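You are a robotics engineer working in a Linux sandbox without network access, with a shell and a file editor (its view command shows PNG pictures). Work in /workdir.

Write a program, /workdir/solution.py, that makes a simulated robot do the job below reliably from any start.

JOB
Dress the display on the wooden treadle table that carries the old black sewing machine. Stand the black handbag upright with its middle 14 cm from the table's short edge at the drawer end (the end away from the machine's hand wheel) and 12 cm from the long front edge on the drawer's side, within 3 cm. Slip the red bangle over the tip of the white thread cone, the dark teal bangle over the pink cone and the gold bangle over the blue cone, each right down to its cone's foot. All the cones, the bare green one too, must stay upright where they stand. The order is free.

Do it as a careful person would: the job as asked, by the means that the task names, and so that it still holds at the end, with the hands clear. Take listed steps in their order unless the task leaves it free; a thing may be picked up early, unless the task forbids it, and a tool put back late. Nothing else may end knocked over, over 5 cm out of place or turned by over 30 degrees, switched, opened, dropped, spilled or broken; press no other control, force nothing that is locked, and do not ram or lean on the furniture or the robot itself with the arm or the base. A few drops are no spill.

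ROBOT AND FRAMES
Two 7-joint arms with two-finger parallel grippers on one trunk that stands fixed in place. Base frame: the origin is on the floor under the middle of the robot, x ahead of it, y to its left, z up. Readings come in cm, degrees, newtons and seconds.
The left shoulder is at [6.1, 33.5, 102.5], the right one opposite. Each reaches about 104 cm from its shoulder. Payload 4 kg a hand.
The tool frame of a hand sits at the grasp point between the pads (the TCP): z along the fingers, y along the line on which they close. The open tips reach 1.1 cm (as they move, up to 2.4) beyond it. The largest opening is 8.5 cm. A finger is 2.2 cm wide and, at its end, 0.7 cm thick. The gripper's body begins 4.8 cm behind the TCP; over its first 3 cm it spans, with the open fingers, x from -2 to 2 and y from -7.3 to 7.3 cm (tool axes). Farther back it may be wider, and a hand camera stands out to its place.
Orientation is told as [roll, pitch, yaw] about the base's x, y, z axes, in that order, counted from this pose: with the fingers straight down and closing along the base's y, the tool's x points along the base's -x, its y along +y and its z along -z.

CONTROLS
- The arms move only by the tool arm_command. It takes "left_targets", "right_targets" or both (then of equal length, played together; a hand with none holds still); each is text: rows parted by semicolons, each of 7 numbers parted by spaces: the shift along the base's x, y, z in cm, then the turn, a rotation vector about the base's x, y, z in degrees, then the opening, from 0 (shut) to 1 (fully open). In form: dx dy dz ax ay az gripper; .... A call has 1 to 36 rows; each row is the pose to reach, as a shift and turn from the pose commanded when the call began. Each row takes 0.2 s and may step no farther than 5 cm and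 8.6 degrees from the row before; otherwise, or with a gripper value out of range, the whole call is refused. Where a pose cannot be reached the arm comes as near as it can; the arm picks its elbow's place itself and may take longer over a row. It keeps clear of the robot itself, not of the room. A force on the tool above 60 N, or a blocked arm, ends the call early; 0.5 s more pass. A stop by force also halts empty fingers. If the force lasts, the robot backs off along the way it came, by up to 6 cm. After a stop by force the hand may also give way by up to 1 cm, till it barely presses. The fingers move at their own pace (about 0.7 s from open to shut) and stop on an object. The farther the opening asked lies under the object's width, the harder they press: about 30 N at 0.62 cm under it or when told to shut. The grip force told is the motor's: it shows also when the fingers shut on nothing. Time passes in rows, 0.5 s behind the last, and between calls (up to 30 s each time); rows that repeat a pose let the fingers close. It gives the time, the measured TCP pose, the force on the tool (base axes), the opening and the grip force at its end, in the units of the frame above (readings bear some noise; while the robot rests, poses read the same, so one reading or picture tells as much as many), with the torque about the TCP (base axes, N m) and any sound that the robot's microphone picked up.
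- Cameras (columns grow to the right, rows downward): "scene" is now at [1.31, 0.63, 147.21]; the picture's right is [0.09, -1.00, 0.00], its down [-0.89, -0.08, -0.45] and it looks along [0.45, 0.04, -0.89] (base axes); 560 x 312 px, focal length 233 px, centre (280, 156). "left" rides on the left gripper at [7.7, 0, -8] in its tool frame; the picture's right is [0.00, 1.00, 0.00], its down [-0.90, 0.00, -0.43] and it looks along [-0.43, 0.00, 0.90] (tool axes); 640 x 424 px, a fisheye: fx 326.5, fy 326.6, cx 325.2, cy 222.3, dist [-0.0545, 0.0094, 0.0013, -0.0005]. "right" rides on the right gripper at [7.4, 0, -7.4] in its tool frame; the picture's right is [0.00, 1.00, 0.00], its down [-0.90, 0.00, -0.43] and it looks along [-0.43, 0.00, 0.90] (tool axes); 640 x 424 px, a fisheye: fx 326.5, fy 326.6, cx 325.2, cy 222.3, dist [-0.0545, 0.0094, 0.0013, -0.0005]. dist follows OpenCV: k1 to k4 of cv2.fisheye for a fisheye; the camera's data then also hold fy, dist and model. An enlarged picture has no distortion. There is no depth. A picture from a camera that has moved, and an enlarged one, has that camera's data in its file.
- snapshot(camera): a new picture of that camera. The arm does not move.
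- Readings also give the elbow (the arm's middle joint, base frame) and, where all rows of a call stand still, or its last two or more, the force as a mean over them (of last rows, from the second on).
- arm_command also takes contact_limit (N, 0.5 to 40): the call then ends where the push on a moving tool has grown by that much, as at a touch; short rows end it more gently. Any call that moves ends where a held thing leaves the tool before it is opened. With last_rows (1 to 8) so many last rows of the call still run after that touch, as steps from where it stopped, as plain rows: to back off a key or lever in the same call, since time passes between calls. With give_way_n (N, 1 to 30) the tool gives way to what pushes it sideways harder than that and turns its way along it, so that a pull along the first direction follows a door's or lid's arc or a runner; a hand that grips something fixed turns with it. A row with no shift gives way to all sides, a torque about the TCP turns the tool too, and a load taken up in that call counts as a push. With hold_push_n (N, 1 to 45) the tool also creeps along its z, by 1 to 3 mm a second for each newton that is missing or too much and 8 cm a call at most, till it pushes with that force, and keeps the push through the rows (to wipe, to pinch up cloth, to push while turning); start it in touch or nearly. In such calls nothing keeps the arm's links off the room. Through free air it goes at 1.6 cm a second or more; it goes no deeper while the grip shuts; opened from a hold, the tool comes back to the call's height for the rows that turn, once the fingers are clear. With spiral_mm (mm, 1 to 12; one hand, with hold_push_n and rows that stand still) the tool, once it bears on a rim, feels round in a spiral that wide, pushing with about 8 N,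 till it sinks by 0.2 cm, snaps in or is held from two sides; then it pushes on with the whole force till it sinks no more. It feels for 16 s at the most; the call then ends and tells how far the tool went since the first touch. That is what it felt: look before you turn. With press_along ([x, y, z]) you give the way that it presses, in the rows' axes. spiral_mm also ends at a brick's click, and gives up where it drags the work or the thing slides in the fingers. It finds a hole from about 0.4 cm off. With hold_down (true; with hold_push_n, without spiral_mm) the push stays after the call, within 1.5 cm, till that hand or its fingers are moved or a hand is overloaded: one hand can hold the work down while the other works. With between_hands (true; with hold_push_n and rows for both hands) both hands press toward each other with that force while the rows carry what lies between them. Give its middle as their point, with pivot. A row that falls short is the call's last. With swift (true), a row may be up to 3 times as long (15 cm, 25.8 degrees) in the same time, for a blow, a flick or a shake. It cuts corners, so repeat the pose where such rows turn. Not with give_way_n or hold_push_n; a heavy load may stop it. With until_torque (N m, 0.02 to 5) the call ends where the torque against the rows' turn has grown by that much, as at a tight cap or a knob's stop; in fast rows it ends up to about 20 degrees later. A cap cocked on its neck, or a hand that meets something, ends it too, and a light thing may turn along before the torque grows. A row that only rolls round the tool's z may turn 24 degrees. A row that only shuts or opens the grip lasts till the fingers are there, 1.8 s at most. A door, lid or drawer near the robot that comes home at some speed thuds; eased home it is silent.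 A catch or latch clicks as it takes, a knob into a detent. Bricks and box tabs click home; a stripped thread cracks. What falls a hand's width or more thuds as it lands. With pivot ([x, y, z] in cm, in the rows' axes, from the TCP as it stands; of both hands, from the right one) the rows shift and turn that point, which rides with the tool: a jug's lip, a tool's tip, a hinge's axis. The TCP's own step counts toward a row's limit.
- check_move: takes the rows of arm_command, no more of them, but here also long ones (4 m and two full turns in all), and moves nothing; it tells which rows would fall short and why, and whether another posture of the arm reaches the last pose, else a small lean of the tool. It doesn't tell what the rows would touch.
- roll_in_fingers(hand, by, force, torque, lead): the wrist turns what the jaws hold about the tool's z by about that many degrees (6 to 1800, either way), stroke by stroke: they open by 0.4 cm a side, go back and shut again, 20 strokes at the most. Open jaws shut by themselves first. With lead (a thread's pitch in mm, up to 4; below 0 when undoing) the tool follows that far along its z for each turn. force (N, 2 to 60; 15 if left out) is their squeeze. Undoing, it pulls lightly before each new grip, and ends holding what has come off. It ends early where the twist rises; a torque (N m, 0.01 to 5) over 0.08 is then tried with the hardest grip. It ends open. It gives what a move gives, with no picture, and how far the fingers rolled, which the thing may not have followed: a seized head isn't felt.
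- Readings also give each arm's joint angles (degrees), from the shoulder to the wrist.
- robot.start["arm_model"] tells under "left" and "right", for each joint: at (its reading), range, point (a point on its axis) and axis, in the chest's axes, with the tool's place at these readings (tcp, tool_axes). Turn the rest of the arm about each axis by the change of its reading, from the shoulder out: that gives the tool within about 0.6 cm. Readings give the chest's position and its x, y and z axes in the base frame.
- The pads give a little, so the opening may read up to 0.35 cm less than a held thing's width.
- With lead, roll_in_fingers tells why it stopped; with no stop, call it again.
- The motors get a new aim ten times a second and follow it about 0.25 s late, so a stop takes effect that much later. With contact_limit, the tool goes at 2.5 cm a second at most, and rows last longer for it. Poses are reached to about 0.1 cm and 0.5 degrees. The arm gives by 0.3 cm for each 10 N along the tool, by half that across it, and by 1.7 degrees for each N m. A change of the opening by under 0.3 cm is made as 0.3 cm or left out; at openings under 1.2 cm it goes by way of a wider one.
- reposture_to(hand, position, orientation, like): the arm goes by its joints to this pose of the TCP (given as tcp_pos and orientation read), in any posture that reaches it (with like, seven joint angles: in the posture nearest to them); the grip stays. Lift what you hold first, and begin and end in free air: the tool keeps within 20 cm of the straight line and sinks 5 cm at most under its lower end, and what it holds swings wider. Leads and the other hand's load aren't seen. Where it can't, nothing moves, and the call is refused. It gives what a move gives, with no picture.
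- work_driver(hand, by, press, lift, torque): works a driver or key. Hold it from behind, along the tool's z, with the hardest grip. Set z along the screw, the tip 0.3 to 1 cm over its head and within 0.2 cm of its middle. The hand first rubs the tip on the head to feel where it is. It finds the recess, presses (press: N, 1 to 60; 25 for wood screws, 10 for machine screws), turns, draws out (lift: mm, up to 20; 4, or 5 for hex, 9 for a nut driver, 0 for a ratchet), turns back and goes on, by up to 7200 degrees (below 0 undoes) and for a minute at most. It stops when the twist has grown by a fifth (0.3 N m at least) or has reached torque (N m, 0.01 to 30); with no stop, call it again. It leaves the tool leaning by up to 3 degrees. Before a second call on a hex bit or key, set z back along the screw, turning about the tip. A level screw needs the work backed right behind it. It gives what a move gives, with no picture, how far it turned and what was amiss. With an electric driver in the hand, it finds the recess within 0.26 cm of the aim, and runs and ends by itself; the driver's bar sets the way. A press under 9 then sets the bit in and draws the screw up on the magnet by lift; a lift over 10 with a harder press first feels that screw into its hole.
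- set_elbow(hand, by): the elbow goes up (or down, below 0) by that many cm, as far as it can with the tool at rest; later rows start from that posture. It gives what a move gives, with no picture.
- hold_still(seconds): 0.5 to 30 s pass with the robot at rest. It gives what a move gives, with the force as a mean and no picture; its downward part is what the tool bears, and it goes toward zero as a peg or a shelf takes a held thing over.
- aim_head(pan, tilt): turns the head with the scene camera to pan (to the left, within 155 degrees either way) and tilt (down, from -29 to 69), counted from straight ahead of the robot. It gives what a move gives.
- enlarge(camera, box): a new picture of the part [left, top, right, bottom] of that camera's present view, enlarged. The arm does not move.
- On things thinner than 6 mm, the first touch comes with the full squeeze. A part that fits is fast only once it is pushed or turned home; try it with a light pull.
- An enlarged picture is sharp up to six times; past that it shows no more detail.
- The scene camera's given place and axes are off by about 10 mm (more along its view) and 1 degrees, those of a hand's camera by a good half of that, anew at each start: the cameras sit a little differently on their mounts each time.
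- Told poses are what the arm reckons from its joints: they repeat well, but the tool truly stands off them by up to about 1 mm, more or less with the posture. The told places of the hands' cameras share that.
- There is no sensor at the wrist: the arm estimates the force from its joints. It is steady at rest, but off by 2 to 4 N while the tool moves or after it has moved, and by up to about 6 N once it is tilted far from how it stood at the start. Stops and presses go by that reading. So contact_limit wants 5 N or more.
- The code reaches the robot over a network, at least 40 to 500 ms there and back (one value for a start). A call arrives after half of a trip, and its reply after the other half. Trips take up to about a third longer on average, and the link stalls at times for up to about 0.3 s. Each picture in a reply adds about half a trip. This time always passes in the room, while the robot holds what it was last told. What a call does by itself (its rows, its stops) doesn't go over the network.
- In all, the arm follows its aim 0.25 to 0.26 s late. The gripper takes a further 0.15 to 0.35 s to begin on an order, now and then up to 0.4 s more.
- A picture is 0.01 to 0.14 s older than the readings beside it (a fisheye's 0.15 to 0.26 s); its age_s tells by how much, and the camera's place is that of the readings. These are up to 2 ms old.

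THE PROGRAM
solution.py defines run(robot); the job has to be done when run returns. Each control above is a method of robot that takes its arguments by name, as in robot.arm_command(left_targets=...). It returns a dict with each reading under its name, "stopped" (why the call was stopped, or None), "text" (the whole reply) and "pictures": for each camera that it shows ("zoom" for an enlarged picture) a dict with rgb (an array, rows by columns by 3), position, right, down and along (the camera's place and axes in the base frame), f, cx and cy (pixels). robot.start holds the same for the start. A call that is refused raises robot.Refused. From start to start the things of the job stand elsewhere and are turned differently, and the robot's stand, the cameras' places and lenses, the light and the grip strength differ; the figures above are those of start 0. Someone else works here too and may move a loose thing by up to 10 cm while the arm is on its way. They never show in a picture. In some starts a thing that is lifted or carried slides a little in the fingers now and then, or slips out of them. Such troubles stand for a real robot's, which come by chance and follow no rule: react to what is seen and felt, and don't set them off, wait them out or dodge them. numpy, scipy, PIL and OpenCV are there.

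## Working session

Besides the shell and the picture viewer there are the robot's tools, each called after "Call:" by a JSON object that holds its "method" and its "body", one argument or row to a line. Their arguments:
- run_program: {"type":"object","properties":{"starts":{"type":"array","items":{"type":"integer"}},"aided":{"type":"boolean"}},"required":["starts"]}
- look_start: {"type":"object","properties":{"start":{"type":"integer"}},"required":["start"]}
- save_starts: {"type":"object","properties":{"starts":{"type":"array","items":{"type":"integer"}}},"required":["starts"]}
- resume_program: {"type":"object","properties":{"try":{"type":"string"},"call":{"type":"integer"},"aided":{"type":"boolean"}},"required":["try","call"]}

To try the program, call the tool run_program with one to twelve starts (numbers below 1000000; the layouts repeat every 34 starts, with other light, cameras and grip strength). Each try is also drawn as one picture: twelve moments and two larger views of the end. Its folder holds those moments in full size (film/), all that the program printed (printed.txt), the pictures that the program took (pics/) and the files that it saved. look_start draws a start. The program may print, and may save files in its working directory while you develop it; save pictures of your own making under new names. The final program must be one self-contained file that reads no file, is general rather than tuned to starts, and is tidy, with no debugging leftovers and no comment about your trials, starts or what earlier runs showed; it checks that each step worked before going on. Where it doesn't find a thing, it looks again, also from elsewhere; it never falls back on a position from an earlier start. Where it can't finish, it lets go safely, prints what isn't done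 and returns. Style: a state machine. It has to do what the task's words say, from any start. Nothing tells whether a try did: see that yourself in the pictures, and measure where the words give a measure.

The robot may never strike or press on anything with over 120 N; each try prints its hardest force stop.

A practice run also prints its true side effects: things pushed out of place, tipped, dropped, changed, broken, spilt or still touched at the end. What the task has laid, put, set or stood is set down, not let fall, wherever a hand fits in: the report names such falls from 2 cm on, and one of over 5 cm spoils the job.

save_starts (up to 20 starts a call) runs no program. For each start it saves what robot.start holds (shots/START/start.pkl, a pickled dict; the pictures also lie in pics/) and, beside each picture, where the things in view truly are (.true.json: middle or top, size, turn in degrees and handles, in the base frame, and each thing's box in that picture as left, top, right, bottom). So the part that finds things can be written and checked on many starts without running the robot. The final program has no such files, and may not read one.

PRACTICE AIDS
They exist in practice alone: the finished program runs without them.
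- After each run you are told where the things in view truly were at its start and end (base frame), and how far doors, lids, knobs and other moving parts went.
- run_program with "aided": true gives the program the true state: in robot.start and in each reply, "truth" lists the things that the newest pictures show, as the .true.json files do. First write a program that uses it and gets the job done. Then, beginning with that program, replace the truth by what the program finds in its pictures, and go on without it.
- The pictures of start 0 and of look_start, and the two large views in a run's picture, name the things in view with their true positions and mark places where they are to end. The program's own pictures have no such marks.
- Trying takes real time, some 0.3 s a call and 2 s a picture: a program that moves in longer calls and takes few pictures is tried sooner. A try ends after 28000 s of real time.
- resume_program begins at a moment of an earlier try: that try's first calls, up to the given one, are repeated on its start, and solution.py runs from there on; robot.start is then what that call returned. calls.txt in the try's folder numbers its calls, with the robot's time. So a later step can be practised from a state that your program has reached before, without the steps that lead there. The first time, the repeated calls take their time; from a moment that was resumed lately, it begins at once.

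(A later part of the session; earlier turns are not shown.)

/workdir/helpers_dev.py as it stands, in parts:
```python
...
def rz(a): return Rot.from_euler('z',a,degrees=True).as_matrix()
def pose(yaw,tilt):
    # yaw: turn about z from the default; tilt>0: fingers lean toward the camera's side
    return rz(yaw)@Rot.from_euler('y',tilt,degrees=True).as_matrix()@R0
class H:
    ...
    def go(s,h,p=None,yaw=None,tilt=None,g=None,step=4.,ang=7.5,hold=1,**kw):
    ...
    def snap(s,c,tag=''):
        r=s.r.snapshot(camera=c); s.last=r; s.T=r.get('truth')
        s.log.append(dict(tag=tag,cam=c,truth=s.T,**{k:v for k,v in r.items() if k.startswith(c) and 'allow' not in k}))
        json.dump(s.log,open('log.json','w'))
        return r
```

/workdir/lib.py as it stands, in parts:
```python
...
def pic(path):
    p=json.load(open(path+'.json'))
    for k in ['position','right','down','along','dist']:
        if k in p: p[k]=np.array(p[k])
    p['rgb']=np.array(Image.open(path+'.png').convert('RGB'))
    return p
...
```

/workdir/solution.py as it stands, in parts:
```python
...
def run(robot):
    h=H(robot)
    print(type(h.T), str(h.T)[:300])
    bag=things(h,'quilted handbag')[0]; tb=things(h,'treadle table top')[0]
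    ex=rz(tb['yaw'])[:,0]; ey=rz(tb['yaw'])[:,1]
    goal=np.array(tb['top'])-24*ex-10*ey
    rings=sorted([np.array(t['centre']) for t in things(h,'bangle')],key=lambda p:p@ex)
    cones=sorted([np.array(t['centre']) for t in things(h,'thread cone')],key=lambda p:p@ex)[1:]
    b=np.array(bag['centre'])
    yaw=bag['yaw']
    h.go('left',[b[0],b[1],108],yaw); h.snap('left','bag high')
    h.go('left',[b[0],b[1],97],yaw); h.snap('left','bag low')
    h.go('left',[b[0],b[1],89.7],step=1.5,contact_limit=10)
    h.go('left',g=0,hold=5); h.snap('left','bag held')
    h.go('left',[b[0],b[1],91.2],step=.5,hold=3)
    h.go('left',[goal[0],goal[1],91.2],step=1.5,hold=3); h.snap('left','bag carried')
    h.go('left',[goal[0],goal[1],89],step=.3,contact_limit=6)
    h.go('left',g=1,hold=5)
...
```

Call:
{"method": "run_program", "body": {
  "starts": [0],
  "aided": true
}}

```text
start 0: the program crashed; ended at 4 s after 2 calls; force stops 0; side effects: none; picture: runs/005_start0/film.png
truly, at the start (base frame, cm): quilted handbag middle [41.8, 4.3, 83.7], turned -68.0 degrees; treadle table top top [55.5, 3.5, 76.0], turned -70.0 degrees; bangle middle [43.3, -14.0, 76.9], turned 106.0 degrees; thread cone middle [55.5, -9.9, 81.7], turned -90.0 degrees; bangle middle [48.2, -24.8, 76.9], turned -90.0 degrees; thread cone middle [58.3, -20.6, 81.7], turned -90.0 degrees; bangle middle [51.4, -33.7, 76.9], turned -90.0 degrees; thread cone middle [63.0, -30.6, 81.7], turned -90.0 degrees; thread cone middle [53.8, 32.7, 81.7], turned -114.0 degrees; old sewing machine hand wheel middle [73.9, -13.4, 89.2], turned to -0.0 degrees (shut 0.0, open 360.0); treadle table drawer middle [39.1, 25.8, 68.4], slid to 0.0 (shut 0.0, open 22.5)
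truly, at the end (base frame, cm): quilted handbag middle [41.8, 4.3, 83.7], turned -68.0 degrees; treadle table top top [55.5, 3.5, 76.0], turned -70.0 degrees; bangle middle [43.3, -14.0, 76.9], turned 106.0 degrees; thread cone middle [55.5, -9.9, 81.7], turned -90.0 degrees; bangle middle [48.2, -24.8, 76.9], turned -90.0 degrees; thread cone middle [58.3, -20.6, 81.7], turned -90.0 degrees; bangle middle [51.4, -33.7, 76.9], turned -90.0 degrees; thread cone middle [63.0, -30.6, 81.7], turned -90.0 degrees; thread cone middle [53.8, 32.7, 81.7], turned -114.0 degrees; old sewing machine hand wheel middle [73.9, -13.4, 89.2], turned to -0.0 degrees (shut 0.0, open 360.0)
truly, parts that move: old sewing machine hand wheel turns from 0 (shut) to 360 (open) degrees: -0 at the start, -0 to -0 on the way, -0 at the end; treadle table drawer slides from 0 (shut) to 225 (open) mm: 0 at the start, 0 to 0 on the way, 0 at the end
<class 'list'> [{'name': 'quilted handbag', 'centre': [41.8, 4.3, 83.7], 'size': [23.5, 7.0, 15.5], 'yaw': -68.0, 'tilt': 0, 'foot_top_z': [76.0, 91.5]}, {'name': 'treadle table top', 'top': [55.5, 3.5, 76.0], 'size': [70.0, 38.0], 'yaw': -70.0}, {'name': 'bangle', 'centre': [43.3, -14.0, 76.9], 'size': [7.0, 7.0,
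left [ 41.8   4.3 108. ] -68 0 -> [41.79, 4.29, 108.0] [-0.2, 40.6, -81.4, 73.7, 40.6, 96.8, 175.2] None [-0.1, 0.8, -0.5] 8.53 0.1 []
Traceback (most recent call last):
  File "solution.py", line 45, in run
    h.go('left',[b[0],b[1],97],yaw); h.snap('left','bag low')
    ~~~~^^^^^^^^^^^^^^^^^^^^^^^^^^^
  File "solution.py", line 13, in go
    p0=np.array(s.last[h+'_tcp_pos']); Rc=rot_of(s.last[h+'_orientation'])
                ~~~~~~^^^^^^^^^^^^^^
KeyError: 'left_tcp_pos'
```

```bash
cd /workdir; sed -i 's/r=s.r.snapshot(camera=c); s.last=r; s.T/r=s.r.snapshot(camera=c); s.T/; s/for k,v in r.items() if k.startswith(c)/for k,v in s.last.items() if k.startswith(c)/' helpers_dev.py solution.py; sed -i "s/    yaw=bag\['yaw'\]$/    yaw=bag['yaw']%180/; /print(type(h.T)/d" solution.py; grep -n "yaw=bag" solution.py
```

```text
42:    yaw=bag['yaw']%180
```

Call:
{"method": "run_program", "body": {
  "starts": [0],
  "aided": true
}}

```text
start 0: the program ran to its end; ended at 134 s after 76 calls; force stops 0; side effects: none; picture: runs/006_start0/film.png
truly, at the start (base frame, cm): quilted handbag middle [41.8, 4.3, 83.7], turned -68.0 degrees; treadle table top top [55.5, 3.5, 76.0], turned -70.0 degrees; bangle middle [43.3, -14.0, 76.9], turned 106.0 degrees; thread cone middle [55.5, -9.9, 81.7], turned -90.0 degrees; bangle middle [48.2, -24.8, 76.9], turned -90.0 degrees; thread cone middle [58.3, -20.6, 81.7], turned -90.0 degrees; bangle middle [51.4, -33.7, 76.9], turned -90.0 degrees; thread cone middle [63.0, -30.6, 81.7], turned -90.0 degrees; thread cone middle [53.8, 32.7, 81.7], turned -114.0 degrees; old sewing machine hand wheel middle [73.9, -13.4, 89.2], turned to -0.0 degrees (shut 0.0, open 360.0); treadle table drawer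 middle [39.1, 25.8, 68.4], slid to 0.0 (shut 0.0, open 22.5)
truly, at the end (base frame, cm): quilted handbag middle [38.0, 22.7, 83.7], turned -68.0 degrees; treadle table top top [55.5, 3.5, 76.0], turned -70.0 degrees; bangle middle [55.6, -9.8, 79.2], turned 143.0 degrees; thread cone middle [55.5, -9.8, 81.7], turned -90.0 degrees; bangle middle [58.4, -20.6, 79.1], turned -40.0 degrees; thread cone middle [58.4, -20.6, 81.7], turned -89.0 degrees; bangle middle [62.9, -30.6, 79.1], turned -115.0 degrees; thread cone middle [62.9, -30.6, 81.7], turned -90.0 degrees; thread cone middle [53.8, 32.7, 81.7], turned -114.0 degrees; old sewing machine hand wheel middle [73.9, -13.4, 89.2], turned to -0.0 degrees (shut 0.0, open 360.0)
truly, parts that move: old sewing machine hand wheel turns from 0 (shut) to 360 (open) degrees: -0 at the start, -0 to -0 on the way, -0 at the end; treadle table drawer slides from 0 (shut) to 225 (open) mm: 0 at the start, 0 to 0 on the way, 0 at the end; treadle table flywheel turns from 0 (shut) to 360 (open) degrees: -0 at the start, -0 to -0 on the way, -0 at the end
3.8, 56.3, -45.2, 132.2, 160.8, 48.0, -130.6] None [-1.1, 0.0, 1.3] 7.92 0.1 ['left_mean force', 'right_mean force']
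right [ 57.9 -20.8  94.1] -160 48 -> [57.87, -20.74, 94.18] [-28.8, 29.2, -49.3, 127.8, 144.2, 20.7, -127.5] None [-1.0, -0.2, -1.4] 7.92 0.1 []
[([55.6, -9.8, 79.2], 3), ([58.4, -20.6, 79.1], 0), ([51.4, -33.7, 76.9], 0), ([55.5, -9.8, 81.7], 0), ([58.4, -20.6, 81.7], 0), ([63.0, -30.6, 81.7], 0), ([53.8, 32.7, 81.7], 0)]
right [ 51.1 -34.   94.1] -135 48 -> [51.04, -34.05, 94.11] [-76.7, 43.9, -68.9, 122.7, 168.0, -16.4, -101.1] None [-0.8, 0.3, 0.3] 8.2 0.0 []
right [ 51.1 -34.   83.1] -135 48 -> [51.14, -34.05, 83.1] [-69.1, 58.9, -57.7, 126.4, 161.2, -1.0, -81.7] None [0.8, 1.0, 0.2] 8.2 0.0 []
right [ 51.1 -34.   78.1] -135 48 -> [51.1, -33.96, 78.19] [-68.6, 68.6, -56.1, 126.4, 152.5, 5.6, -65.5] None [-1.8, 1.3, 0.8] 8.2 0.1 []
right [ 51.1 -34.   78.2] -135 48 -> [51.1, -33.96, 78.25] [-68.2, 67.9, -55.7, 126.1, 152.0, 4.9, -65.7] None [-1.8, 1.2, 3.5] 7.0 29.8 ['left_mean force', 'right_mean force']
right [ 51.1 -34.   91.6] -135 48 -> [51.08, -34.08, 91.56] [-71.9, 42.9, -59.8, 124.2, 143.5, -15.1, -74.4] None [-1.6, 0.4, -1.0] 7.0 29.2 []
[([55.6, -9.8, 79.2], 3), ([58.4, -20.6, 79.1], 0), ([51.4, -33.8, 90.2], 0)] [ 51.4 -33.7  90.4]
right [ 62.6 -30.8  91.6] -160 48 -> [62.49, -30.68, 91.66] [-51.0, 47.1, -64.4, 120.6, 127.7, 21.6, -88.7] None [-2.2, 0.0, -0.4] 7.0 29.4 []
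[([55.6, -9.8, 79.2], 3), ([58.4, -20.6, 79.1], 0), ([62.8, -30.6, 90.3], 0)] [ 63.  -30.6  81.7]
right [ 62.6 -30.8  84.1] -160 48 -> [62.67, -30.74, 84.12] [-50.2, 63.4, -65.0, 123.1, 142.5, 34.5, -92.0] None [-0.9, 0.3, 1.8] 7.0 29.6 []
right [ 62.6 -30.8  79.1] -160 48 -> [62.54, -30.77, 80.5] [-49.6, 70.2, -64.0, 123.5, 147.9, 39.5, -91.7] stopped in row 10 (right hand): the force on the tool changed by as much as was asked; the commanded pose now lies on the row's line, as far along as the tool got [-1.7, -1.4, 2.2] 7.0 29.1 ['stopped in row 10 (right hand)']
right [ 62.5 -30.8  80.5] -160 48 -> [62.54, -30.83, 80.45] [-50.0, 69.8, -63.7, 122.9, 147.1, 37.5, -91.0] None [-0.5, -0.6, 1.1] 7.88 0.1 ['left_mean force', 'right_mean force']
right [ 62.6 -30.8  94.1] -160 48 -> [62.58, -30.7, 94.21] [-51.3, 41.8, -63.6, 119.1, 119.7, 16.8, -83.8] None [-2.3, -0.2, -0.1] 7.88 0.1 []
[([55.6, -9.8, 79.2], 3), ([58.4, -20.6, 79.1], 0), ([62.9, -30.6, 79.1], 0), ([55.5, -9.8, 81.7], 0), ([58.4, -20.6, 81.7], 0), ([62.9, -30.6, 81.7], 0), ([53.8, 32.7, 81.7], 0)]
```

```bash
cd /workdir/runs/006_start0; cut -c1-215 printed.txt | sed "s/\['left_mean force', 'right_mean force'\]//; s/: the force on the tool.*//" | head -38; ls pics | grep png | tr '\n' ' '
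cat > /workdir/sheet.py <<'E'
import sys,glob
from PIL import Image, ImageDraw
def sheet(files,out,cols=3,w=520):
    ims=[Image.open(f).convert('RGB') for f in files]
    h=max(int(i.height*w/i.width) for i in ims)
    S=Image.new('RGB',(cols*w,h*((len(ims)+cols-1)//cols)))
    for k,(f,i) in enumerate(zip(files,ims)):
        i=i.resize((w,int(i.height*w/i.width)),Image.LANCZOS); ImageDraw.Draw(i).text((4,4),'/'.join(f.split('/')[-3::2]),fill=(255,255,0))
        S.paste(i,((k%cols)*w,(k//cols)*h))
    S.save(out)
if __name__=='__main__':
    sheet(sys.argv[3:],'/workdir/my/a.png',int(sys.argv[1]),int(sys.argv[2]))
E
python3 /workdir/sheet.py 3 560 $(ls $PWD/pics/*_right.png | sed -n '2,3p;12,19p;27p') $(ls $PWD/pics/*_zoom.png | sed -n 2p)
```

```text
left [ 41.8   4.3 108. ] 112 0 -> [41.77, 4.29, 107.94] [34.8, 20.7, -5.8, 74.9, 2.0, 84.8, 27.6] None [0.3, 0.8, 0.0] 8.53 0.1 []
left [41.8  4.3 97. ] 112 0 -> [41.82, 4.33, 97.01] [34.3, 24.3, -6.2, 90.1, 2.8, 65.6, 27.0] None [0.7, 0.5, 0.1] 8.53 0.0 []
left [41.8  4.3 89.7] 112 0 -> [41.81, 4.31, 89.73] [35.4, 29.3, -4.6, 97.0, 2.8, 53.7, 27.0] None [-0.7, 0.2, 1.6] 8.53 0.1 []
left [41.8  4.3 89.7] 112 0 -> [41.78, 4.29, 89.75] [35.5, 29.2, -4.6, 97.1, 2.8, 53.6, 26.9] None [-0.4, 0.1, 1.2] 7.0 30.4 
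left [41.8  4.3 91.2] 112 0 -> [41.8, 4.33, 91.2] [35.0, 28.3, -4.9, 95.5, 2.4, 56.5, 27.4] None [-0.2, 0.8, -4.9] 7.0 30.1 
left [37.9 22.6 91.2] 112 0 -> [37.94, 22.54, 91.19] [15.5, 14.6, -3.0, 117.6, 1.2, 48.3, 48.3] None [-0.4, -0.9, -5.0] 7.0 30.2 
left [37.9 22.6 89. ] 112 0 -> [37.92, 22.67, 89.75] [15.3, 15.7, -3.2, 119.5, 1.4, 44.7, 48.8] stopped in row 8 (left hand)
left [37.9 22.7 89.8] 112 0 -> [37.86, 22.67, 89.77] [15.3, 15.6, -3.2, 119.6, 1.4, 44.7, 48.7] None [0.2, 0.4, 0.9] 8.53 0.1 
left [ 37.9  22.6 108. ] 112 0 -> [37.87, 22.66, 107.97] [14.2, 3.8, -3.8, 96.3, 0.2, 80.1, 50.1] None [-0.1, 0.4, -0.5] 8.53 0.1 []
left [ 40.  38. 115.] 0 0 -> [40.1, 37.94, 115.0] [-68.2, 25.0, -92.6, 81.6, 25.3, 98.7, 159.2] None [-0.2, 0.8, 0.2] 8.53 0.1 []
right [ 53.2 -22.7 104. ] -80 0 -> [53.27, -22.68, 103.99] [-17.7, 33.8, -54.0, 74.9, 26.9, 84.3, 65.9] None [-1.2, -0.6, -0.7] 8.53 0.0 []
right [ 50.2 -22.7 100. ] -160 20 -> [50.23, -22.71, 100.0] [-22.5, 13.4, -40.0, 107.5, 9.9, 42.2, -1.4] None [-0.5, 0.6, 0.5] 8.53 0.0 []
right [ 42.9 -13.9  94.1] -195 48 -> [42.86, -13.85, 94.18] [56.1, 19.0, -4.2, 131.6, 78.2, 48.5, -140.0] None [-0.3, -1.7, 0.5] 8.12 0.0 []
right [ 42.9 -13.9  83.1] -195 48 -> [42.81, -13.97, 83.05] [58.9, 39.2, -0.9, 136.1, 100.7, 47.4, -173.5] None [-1.1, -1.7, 1.1] 8.12 0.1 []
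right [ 42.9 -13.9  78.1] -195 48 -> [42.91, -13.85, 78.15] [32.0, 57.7, -37.9, 134.8, 106.5, 79.5, -175.2] None [-2.0, -1.0, 1.4] 8.12 0.1 []
right [ 42.9 -13.8  78.2] -195 48 -> [42.9, -13.81, 78.2] [31.6, 58.2, -38.7, 134.9, 106.6, 80.6, -175.4] None [-1.0, 0.0, 1.0] 6.92 30.2 
right [ 42.9 -13.9  91.6] -195 48 -> [42.83, -13.83, 91.69] [23.1, 33.1, -49.6, 132.2, 87.7, 71.9, -150.7] None [-1.9, 0.9, -0.7] 6.88 29.2 []
[([43.3, -14.0, 90.0], 2), ([48.2, -24.8, 76.9], 0), ([51.4, -33.7, 76.9], 0)] [ 43.3 -14.   90.4]
right [ 55.1 -10.1  91.6] -160 48 -> [55.14, -10.19, 91.57] [-7.7, 35.3, -50.3, 127.8, 128.0, 38.9, -125.1] None [-1.5, -1.2, -0.4] 6.88 29.5 []
[([55.6, -10.0, 89.9], 3), ([48.2, -24.8, 76.9], 0), ([51.4, -33.7, 76.9], 0)] [55.5 -9.9 81.7]
right [ 55.1 -10.1  84.1] -160 48 -> [55.04, -9.97, 84.14] [-4.9, 50.1, -48.2, 131.0, 142.3, 53.4, -133.5] None [-1.6, -0.3, 1.0] 6.88 29.3 []
right [ 55.1 -10.1  79.1] -160 48 -> [55.08, -9.98, 80.88] [-3.7, 56.4, -46.5, 131.0, 146.4, 58.8, -134.5] stopped in row 10 (right hand)
right [ 55.1 -10.   80.9] -160 48 -> [55.05, -9.99, 80.84] [-3.9, 56.3, -46.8, 130.9, 146.1, 58.4, -134.7] None [-1.0, 0.6, -0.3] 7.95 0.1 
right [ 55.1 -10.1  94.1] -160 48 -> [55.1, -10.1, 94.21] [-9.2, 30.6, -50.9, 126.4, 122.8, 34.1, -121.1] None [-1.7, 0.7, -1.0] 7.95 0.0 []
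[([55.6, -9.8, 79.2], 3), ([48.2, -24.8, 76.9], 0), ([51.4, -33.7, 76.9], 0), ([55.5, -9.8, 81.7], 0), ([58.3, -20.6, 81.7], 0), ([63.0, -30.6, 81.7], 0), ([53.8, 32.7, 81.7], 0)]
right [ 47.8 -24.6  94.1] -205 48 -> [47.74, -24.63, 94.15] [4.2, 25.7, -47.5, 133.1, 89.4, 63.2, -142.3] None [-0.5, 0.7, 1.2] 7.95 0.0 []
right [ 47.8 -24.6  83.1] -205 48 -> [47.76, -24.56, 83.1] [12.6, 46.8, -38.8, 137.7, 107.3, 72.4, -166.3] None [-2.1, -1.4, 2.3] 7.95 0.1 []
right [ 47.8 -24.6  78.1] -205 48 -> [47.8, -24.63, 78.1] [15.1, 57.0, -34.8, 137.6, 114.5, 77.7, -174.9] None [-1.5, -0.7, 2.1] 7.95 0.1 []
right [ 47.8 -24.6  78.1] -205 48 -> [47.83, -24.67, 78.14] [15.1, 56.9, -34.9, 137.5, 114.3, 77.6, -174.8] None [-0.4, -0.8, 0.9] 7.0 30.2 
right [ 47.8 -24.6  91.6] -205 48 -> [47.79, -24.51, 91.64] [7.2, 30.0, -44.7, 134.1, 92.8, 64.5, -147.6] None [-1.2, -1.2, -0.2] 7.0 29.7 []
[([55.6, -9.8, 79.2], 3), ([48.2, -24.7, 90.4], 1), ([51.4, -33.7, 76.9], 0)] [ 48.2 -24.8  90.4]
right [ 57.9 -20.8  91.6] -160 48 -> [57.91, -20.82, 91.63] [-27.9, 34.1, -49.0, 129.3, 148.3, 26.1, -129.3] None [0.6, -0.3, -0.6] 6.92 29.1 []
[([55.6, -9.8, 79.2], 3), ([58.4, -20.6, 90.3], 0), ([51.4, -33.7, 76.9], 0)] [ 58.3 -20.6  81.7]
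right [ 57.9 -20.8  84.1] -160 48 -> [57.85, -20.73, 84.13] [-25.1, 49.5, -47.3, 132.4, 157.1, 42.8, -130.6] None [-1.4, -0.5, 1.9] 6.92 29.3 []
right [ 57.9 -20.8  79.1] -160 48 -> [57.86, -20.77, 80.37] [-23.5, 56.8, -45.2, 132.7, 161.0, 49.7, -131.0] stopped in row 9 (right hand)
right [ 57.9 -20.8  80.4] -160 48 -> [57.87, -20.78, 80.38] [-23.8, 56.3, -45.2, 132.2, 160.8, 48.0, -130.6] None [-1.1, 0.0, 1.3] 7.92 0.1 
right [ 57.9 -20.8  94.1] -160 48 -> [57.87, -20.74, 94.18] [-28.8, 29.2, -49.3, 127.8, 144.2, 20.7, -127.5] None [-1.0, -0.2, -1.4] 7.92 0.1 []
[([55.6, -9.8, 79.2], 3), ([58.4, -20.6, 79.1], 0), ([51.4, -33.7, 76.9], 0), ([55.5, -9.8, 81.7], 0), ([58.4, -20.6, 81.7], 0), ([63.0, -30.6, 81.7], 0), ([53.8, 32.7, 81.7], 0)]
000_left.png 000_right.png 000_scene.png 002_left.png 005_left.png 009_left.png 013_left.png 018_left.png 022_right.png 025_right.png 027_right.png 030_right.png 034_right.png 036_right.png 039_right.png 041_right.png 044_right.png 045_zoom.png 049_right.png 051_right.png 053_right.png 058_right.png 060_right.png 063_right.png 065_right.png 068_right.png 069_zoom.png 073_right.png 075_right.png 077_right.png 081_right.png 083_right.png 086_right.png 088_right.png 091_right.png 092_zoom.png 095_right.png 
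```

View /workdir/my/a.png

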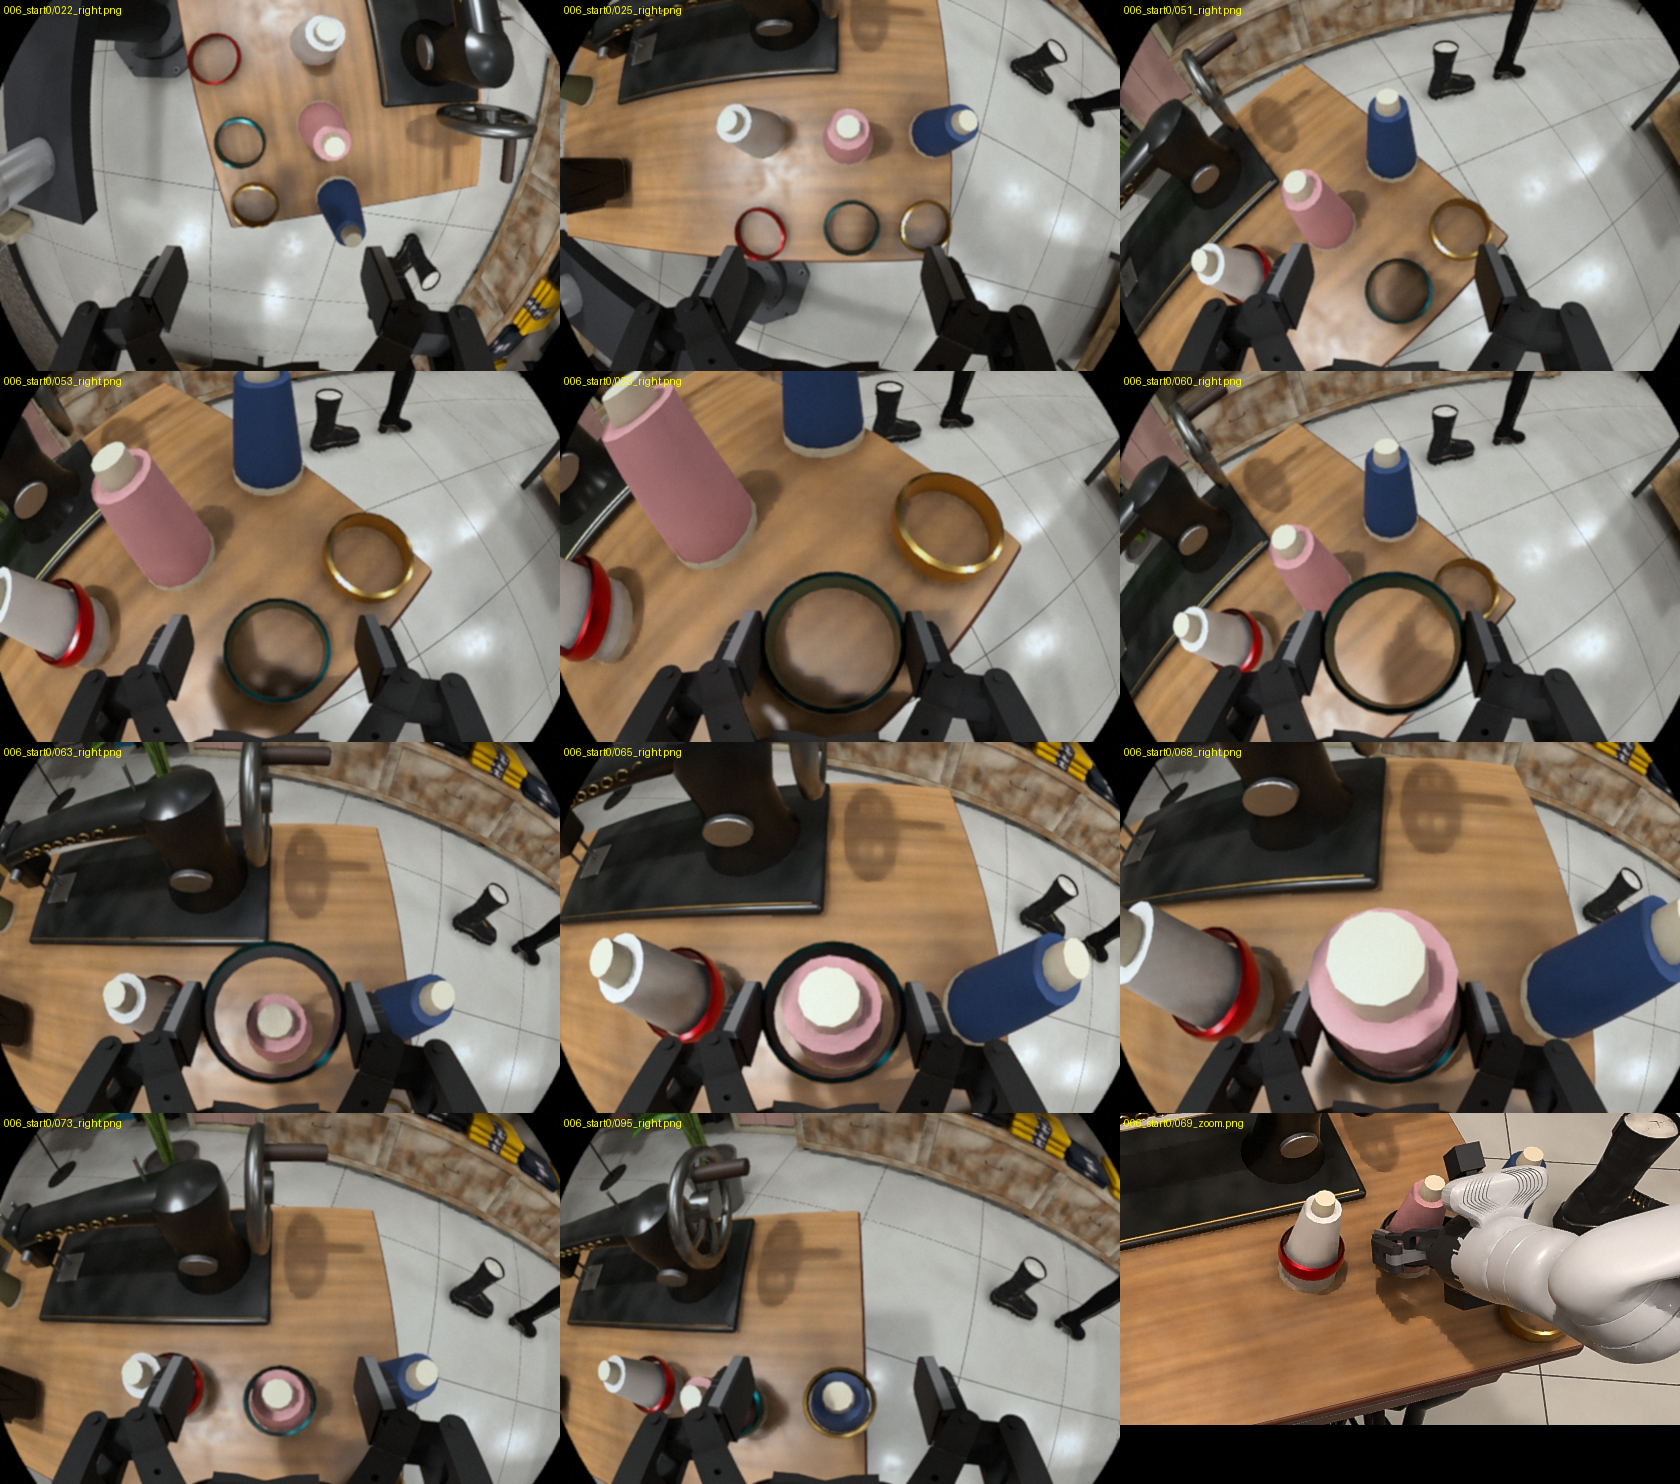

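```bash
cd /workdir; cat runs/006_start0/calls.txt | sed -n '16,34p' | tr '\n' ';'; cat helpers_dev.py > solution.py; cat >> solution.py <<'E'
def things(h,name):
    T=h.T['things'] if isinstance(h.T,dict) else h.T
    return [t for t in T if t['name']==name]
def show(h,c):
    h.snap('scene')
    print('   ',[(t['name'][:4],t['centre'],t['tilt']) for t in things(h,'bangle')+things(h,'thread cone') if np.hypot(*(np.array(t['centre'])-c)[:2])<3])
def run(robot):
    h=H(robot)
    tb=things(h,'treadle table top')[0]
    ex=rz(tb['yaw'])[:,0]; ey=rz(tb['yaw'])[:,1]
    rings=sorted([np.array(t['centre']) for t in things(h,'bangle')],key=lambda p:p@ex)
    cones=sorted([np.array(t['centre']) for t in things(h,'thread cone')],key=lambda p:p@ex)[1:]
    c=(rings[1]+cones[1])/2
    h.go('right',[c[0],c[1],104],-80)
    h.go('right',[c[0]-3,c[1],100],-160,20)
    TILT=48
    for r,c,py,mode in list(zip(rings,cones,[-15,-25,45],[0,1,2]))[1:]:
        yaw=py-180
        R=pose(yaw,TILT); corner=R@np.array([-1.1,0,1.6])
        grasp=np.array([r[0],r[1],76.25])-corner
        h.go('right',grasp+[0,0,16],yaw,TILT,g=.95)
        h.go('right',grasp+[0,0,3])
        h.go('right',grasp,step=1,contact_limit=8)
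        h.go('right',g=0,hold=5)
        h.go('right',grasp+[0,0,13.5],step=1.5)
        yaw=20-180
        R=pose(yaw,TILT); corner=R@np.array([-1.1,0,1.6])
        seat=np.array([c[0],c[1],76.25])-corner
        h.go('right',seat+[0,0,13.5],yaw,step=1.5,ang=4)
        h.go('right',seat+[0,0,4.5],step=1,contact_limit=6); show(h,c)
        if mode==1:
            for off in [(0,0),(.15,0),(-.15,0),(0,.15),(0,-.15)]:
                h.go('right',seat+[*off,4],step=.5)
                h.go('right',seat+[*off,.6],step=.2,contact_limit=6); show(h,c)
            h.go('right',seat+[0,0,.6],step=.2,contact_limit=20); show(h,c)
        h.go('right',g=.93,hold=5); show(h,c)
        h.go('right',seat+[0,0,16],step=1.5); show(h,c)
    h.go('right',[48,-28,100],-80,0)
    h.go('right',[48,-28,100],20,0)
    h.go('right',[47,-34,84],20,-35)
    robot.enlarge(camera='right',box=[170,180,450,424])
E
```

```text
16 36.4 s arm_command;17 36.7 s snapshot;18 40.0 s arm_command;19 40.3 s snapshot;20 44.2 s arm_command;21 44.5 s snapshot;22 46.3 s arm_command;23 46.6 s snapshot;24 49.7 s arm_command;25 52.2 s arm_command;26 52.5 s snapshot;27 55.5 s arm_command;28 55.8 s snapshot;29 58.8 s arm_command;30 59.0 s snapshot;31 63.2 s arm_command;32 63.5 s snapshot;33 66.3 s arm_command;34 66.7 s snapshot;
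```

Call:
{"method": "run_program", "body": {
  "starts": [0],
  "aided": true
}}

```text
start 0: the program ran to its end; ended at 99 s after 47 calls; force stops 0; side effects: none; picture: runs/007_start0/film.png
truly, at the start (base frame, cm): quilted handbag middle [41.8, 4.3, 83.7], turned -68.0 degrees; treadle table top top [55.5, 3.5, 76.0], turned -70.0 degrees; bangle middle [43.3, -14.0, 76.9], turned 106.0 degrees; thread cone middle [55.5, -9.9, 81.7], turned -90.0 degrees; bangle middle [48.2, -24.8, 76.9], turned -90.0 degrees; thread cone middle [58.3, -20.6, 81.7], turned -90.0 degrees; bangle middle [51.4, -33.7, 76.9], turned -90.0 degrees; thread cone middle [63.0, -30.6, 81.7], turned -90.0 degrees; thread cone middle [53.8, 32.7, 81.7], turned -114.0 degrees; old sewing machine hand wheel middle [73.9, -13.4, 89.2], turned to -0.0 degrees (shut 0.0, open 360.0); treadle table drawer middle [39.1, 25.8, 68.4], slid to 0.0 (shut 0.0, open 22.5)
truly, at the end (base frame, cm): quilted handbag middle [41.8, 4.3, 83.7], turned -68.0 degrees; treadle table top top [55.5, 3.5, 76.0], turned -70.0 degrees; bangle middle [43.3, -14.0, 76.9], turned 106.0 degrees; thread cone middle [55.5, -9.9, 81.7], turned -90.0 degrees; bangle middle [58.3, -20.7, 79.0], turned -45.0 degrees; thread cone middle [58.3, -20.7, 81.7], turned -90.0 degrees; bangle middle [63.0, -30.6, 79.1], turned -115.0 degrees; thread cone middle [63.0, -30.6, 81.7], turned -90.0 degrees; thread cone middle [53.8, 32.7, 81.7], turned -114.0 degrees; old sewing machine hand wheel middle [73.9, -13.4, 89.2], turned to -0.0 degrees (shut 0.0, open 360.0); treadle table drawer middle [39.1, 25.8, 68.4], slid to 0.0 (shut 0.0, open 22.5)
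truly, parts that move: old sewing machine hand wheel turns from 0 (shut) to 360 (open) degrees: -0 at the start, -0 to -0 on the way, -0 at the end; treadle table drawer slides from 0 (shut) to 225 (open) mm: 0 at the start, 0 to 0 on the way, 0 at the end; treadle table flywheel turns from 0 (shut) to 360 (open) degrees: -0 at the start, -0 to -0 on the way, -0 at the end
 79.1], 0), ('thre', [58.3, -20.7, 81.7], 0)]
right [ 57.9 -20.9  79.9] -160 48 -> [57.96, -20.89, 79.99] [-24.5, 57.7, -45.7, 132.2, 161.4, 49.0, -129.9] None [-1.1, -1.0, 0.2] 7.92 0.0 ['left_mean force', 'right_mean force']
    [('bang', [58.3, -20.7, 79.0], 1), ('thre', [58.3, -20.7, 81.7], 0)]
right [ 57.9 -20.8  94.1] -160 48 -> [57.87, -20.75, 94.18] [-28.4, 29.1, -49.0, 128.0, 144.3, 21.1, -127.6] None [-1.3, 0.3, -0.1] 7.95 0.2 []
    [('bang', [58.3, -20.7, 79.0], 1), ('thre', [58.3, -20.7, 81.7], 0)]
right [ 51.1 -34.   94.1] -135 48 -> [51.02, -34.01, 94.09] [-76.7, 44.1, -69.1, 122.6, 168.9, -16.6, -102.1] None [-0.9, 1.5, 0.3] 7.95 0.0 []
right [ 51.1 -34.   81.1] -135 48 -> [51.09, -34.01, 81.11] [-68.9, 62.9, -57.3, 126.5, 137.3, 1.9, -54.6] None [-1.2, 0.3, 1.1] 7.92 0.1 []
right [ 51.1 -34.   78.1] -135 48 -> [51.14, -34.06, 78.15] [-69.3, 69.6, -57.5, 126.3, 139.2, 6.5, -52.2] None [-1.0, 0.3, 0.9] 7.92 0.0 []
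right [ 51.1 -34.1  78.2] -135 48 -> [51.16, -34.08, 78.19] [-69.5, 69.9, -57.7, 126.4, 139.3, 6.8, -52.0] None [-0.2, 0.1, 0.5] 7.0 29.5 ['left_mean force', 'right_mean force']
right [ 51.1 -34.   91.6] -135 48 -> [51.06, -33.98, 91.67] [-69.1, 39.7, -54.9, 123.8, 134.3, -18.8, -66.2] None [-2.3, 0.6, -1.6] 7.0 29.8 []
right [ 62.6 -30.8  91.6] -160 48 -> [62.59, -30.74, 91.64] [-53.5, 52.3, -70.8, 120.9, 123.2, 27.5, -80.7] None [-1.0, 0.9, -0.2] 7.0 29.5 []
right [ 62.6 -30.8  82.6] -160 48 -> [62.54, -30.8, 82.61] [-51.3, 69.3, -68.7, 123.0, 139.7, 39.3, -84.6] None [-1.4, -0.1, 0.4] 7.0 29.5 []
    [('bang', [63.0, -30.6, 81.3], 0), ('thre', [63.0, -30.6, 81.7], 0)]
right [ 62.5 -30.8  82.6] -160 48 -> [62.53, -30.8, 82.61] [-51.8, 70.2, -69.1, 123.3, 140.8, 39.5, -84.9] None [-1.6, -0.5, 0.5] 7.88 0.0 ['left_mean force', 'right_mean force']
    [('bang', [63.0, -30.6, 79.1], 1), ('thre', [63.0, -30.6, 81.7], 0)]
right [ 62.6 -30.8  94.1] -160 48 -> [62.61, -30.78, 94.14] [-53.8, 46.4, -69.9, 119.2, 114.9, 22.7, -76.7] None [-2.2, 0.6, -0.4] 7.88 0.0 []
    [('bang', [63.0, -30.6, 79.1], 1), ('thre', [63.0, -30.6, 81.7], 0)]
right [ 48. -28. 100.] -80 0 -> [47.97, -27.97, 99.97] [-38.7, 51.4, -94.4, 92.0, 51.1, 92.0, 44.7] None [-0.3, 2.0, 1.2] 7.88 0.1 []
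right [ 48. -28. 100.] 20 0 -> [48.01, -27.98, 100.02] [-36.5, 59.6, -104.4, 92.1, 58.6, 101.2, 137.5] None [-0.2, 0.2, -0.9] 7.88 0.1 []
right [ 47. -34.  84.] 20 -35 -> [46.96, -34.04, 83.93] [-63.6, 80.2, -97.3, 140.2, 109.3, 69.4, 116.1] None [0.5, 0.4, 1.2] 7.88 0.0 []
```

```bash
cd /workdir/runs/007_start0; sed "s/\['left_mean force', 'right_mean force'\]//; s/: the force on the tool.*got//; s/\['stopped.*//; s/\] \[[-0-9., ]*\] /] /" printed.txt | sed -n '10,27p' | cut -c1-170; ls pics/*zoom.png; cp $(ls pics/*zoom.png | tail -1) /workdir/my/a.png
```

```text
    [('bang', [58.3, -20.5, 81.3], 0), ('thre', [58.3, -20.6, 81.7], 0)]
right [ 57.9 -20.8  82.1] -160 48 -> [57.88, -20.8, 82.22] None [-0.8, 0.2, 0.7] 7.0 29.0 []
right [ 57.9 -20.8  78.7] -160 48 -> [57.9, -20.77, 80.29] stopped in row 13 (right hand) [-1.3, 0.4, 0.8] 7.0 29.5 
    [('bang', [58.4, -20.6, 79.0], 1), ('thre', [58.3, -20.6, 81.7], 0)]
right [ 58.  -20.8  82.1] -160 48 -> [58.04, -20.71, 82.15] None [-1.5, 1.0, -0.6] 7.0 29.9 []
right [ 58.  -20.8  78.7] -160 48 -> [57.98, -20.77, 80.29] stopped in row 12 (right hand) [0.0, -0.9, 1.4] 7.0 29.8 
    [('bang', [58.4, -20.6, 79.0], 0), ('thre', [58.4, -20.6, 81.7], 0)]
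right [ 57.7 -20.8  82.1] -160 48 -> [57.69, -20.77, 82.18] None [-0.5, 0.1, -0.6] 7.0 29.7 []
right [ 57.7 -20.8  78.7] -160 48 -> [57.79, -20.75, 80.27] stopped in row 12 (right hand) [-1.1, -1.5, 2.4] 7.0 30.4 
    [('bang', [58.3, -20.6, 79.0], 0), ('thre', [58.3, -20.6, 81.7], 0)]
right [ 57.9 -20.6  82.1] -160 48 -> [57.85, -20.63, 82.17] None [-0.5, -0.4, -1.2] 7.0 29.5 []
right [ 57.9 -20.6  78.7] -160 48 -> [57.81, -20.57, 80.29] stopped in row 12 (right hand) [-1.6, -1.2, 2.3] 7.0 30.1 
    [('bang', [58.3, -20.4, 79.0], 0), ('thre', [58.3, -20.4, 81.7], 0)]
right [ 57.9 -20.9  82.1] -160 48 -> [57.87, -20.93, 82.11] None [-1.8, 1.2, -0.9] 7.0 29.7 []
right [ 57.9 -20.9  78.7] -160 48 -> [57.85, -20.91, 80.31] stopped in row 12 (right hand) [-1.0, 0.6, 1.5] 7.0 30.0 
    [('bang', [58.3, -20.7, 79.0], 0), ('thre', [58.3, -20.7, 81.7], 0)]
right [ 57.9 -20.8  78.7] -160 48 -> [57.93, -20.9, 79.92] stopped in row 9 (right hand) [-0.6, 0.7, -1.4] 7.0 29.2 
    [('bang', [58.3, -20.7, 79.1], 0), ('thre', [58.3, -20.7, 81.7], 0)]
pics/058_zoom.png
```

View /workdir/my/a.png

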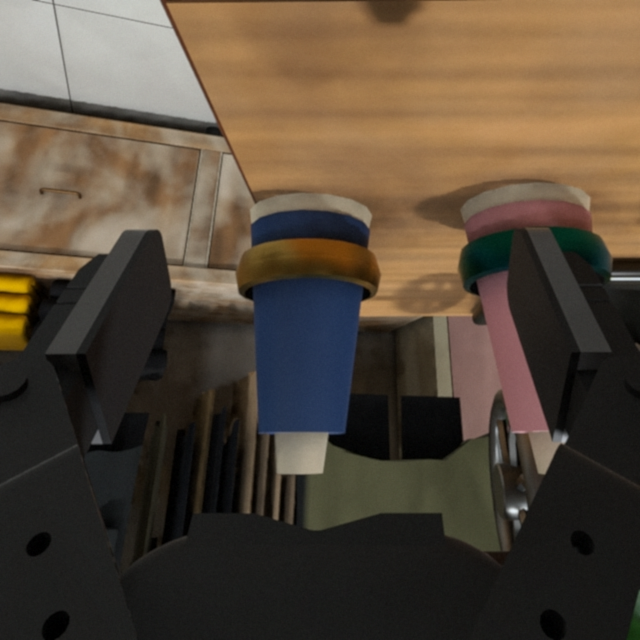

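```bash
cd /workdir; cat >> lib.py <<'E'
def proj(p,P):
    d=(np.asarray(P,float)-p['position'])@np.array([p['right'],p['down'],p['along']]).T
    r=np.hypot(d[...,0],d[...,1])+1e-9
    if p.get('model')=='fisheye':
        t=np.arctan2(r,d[...,2]); k=p['dist']; s=t*(1+k[0]*t**2+k[1]*t**4+k[2]*t**6+k[3]*t**8)/r
    else: s=1/np.maximum(d[...,2],1e-3)
    return np.stack([p['cx']+p['f']*d[...,0]*s,p['cy']+p.get('fy',p['f'])*d[...,1]*s],-1)
def gridview(p,f,xs,ys,S=10,step=4,gam=.7):
    X,Y=np.meshgrid(np.arange(*xs,1/S),np.arange(ys[1],ys[0],-1/S))
    uv=proj(p,f(X,Y)).astype('f4')
    im=cv2.remap(p['rgb'],uv[...,0],uv[...,1],cv2.INTER_CUBIC); im=(255*(im/255)**gam).astype('u1')
    o=im.copy()
    for x in range(xs[0],xs[1],step):
        cv2.line(o,((x-xs[0])*S,0),((x-xs[0])*S,im.shape[0]),(0,255,0),1); cv2.putText(im,str(x),((x-xs[0])*S+2,12),0,.4,(255,255,0))
    for y in range(ys[0],ys[1],step):
        cv2.line(o,(0,(ys[1]-y)*S),(im.shape[1],(ys[1]-y)*S),(0,255,0),1); cv2.putText(im,str(y),(2,(ys[1]-y)*S-2),0,.4,(255,255,0))
    return cv2.addWeighted(im,.7,o,.3,0)
E
python3 -c "
from lib import *
a=np.radians(-70); ex=np.array([np.cos(a),np.sin(a),0]); ey=np.array([-ex[1],ex[0],0]); c=np.array([55.5,3.5,76]); ez=np.array([0,0,1.])
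top=lambda z:lambda X,Y:c+X[...,None]*ex+Y[...,None]*ey+z*ez
A=gridview(pic('runs/006_start0/pics/002_left'),top(0),(-42,42),(-26,26),9)
B=gridview(pic('runs/006_start0/pics/022_right'),top(0),(-42,42),(-26,26),9)
fr=lambda y:lambda X,Z:c+X[...,None]*ex+y*ey+Z[...,None]*ez
C=gridview(pic('runs/006_start0/pics/073_right'),fr(11.5),(-42,42),(-16,36),9)
D=gridview(pic('runs/006_start0/pics/018_left'),top(15),(-42,42),(-26,26),9)
Image.fromarray(np.vstack([np.hstack([A,B]),np.hstack([C,D])])).save('my/a.png')
"; python3 sheet.py 3 520 runs/006_start0/pics/{002,005,009}_left.png; mv my/a.png my/b.png; python3 -c "
from lib import *
a=np.radians(-70); ex=np.array([np.cos(a),np.sin(a),0]); ey=np.array([-ex[1],ex[0],0]); c=np.array([55.5,3.5,76]); ez=np.array([0,0,1.])
top=lambda z:lambda X,Y:c+X[...,None]*ex+Y[...,None]*ey+z*ez
A=gridview(pic('runs/006_start0/pics/002_left'),top(0),(-42,42),(-26,26),9)
B=gridview(pic('runs/006_start0/pics/022_right'),top(0),(-42,42),(-26,26),9)
fr=lambda y:lambda X,Z:c+X[...,None]*ex+y*ey+Z[...,None]*ez
C=gridview(pic('runs/006_start0/pics/073_right'),fr(11.5),(-42,42),(-16,36),9)
D=gridview(pic('runs/006_start0/pics/018_left'),top(15),(-42,42),(-26,26),9)
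b=np.array(Image.open('my/b.png').resize((1512,334)))
Image.fromarray(np.vstack([np.hstack([A,B]),np.hstack([C,D]),b])).save('my/a.png')"
```

```text
(no output)
```

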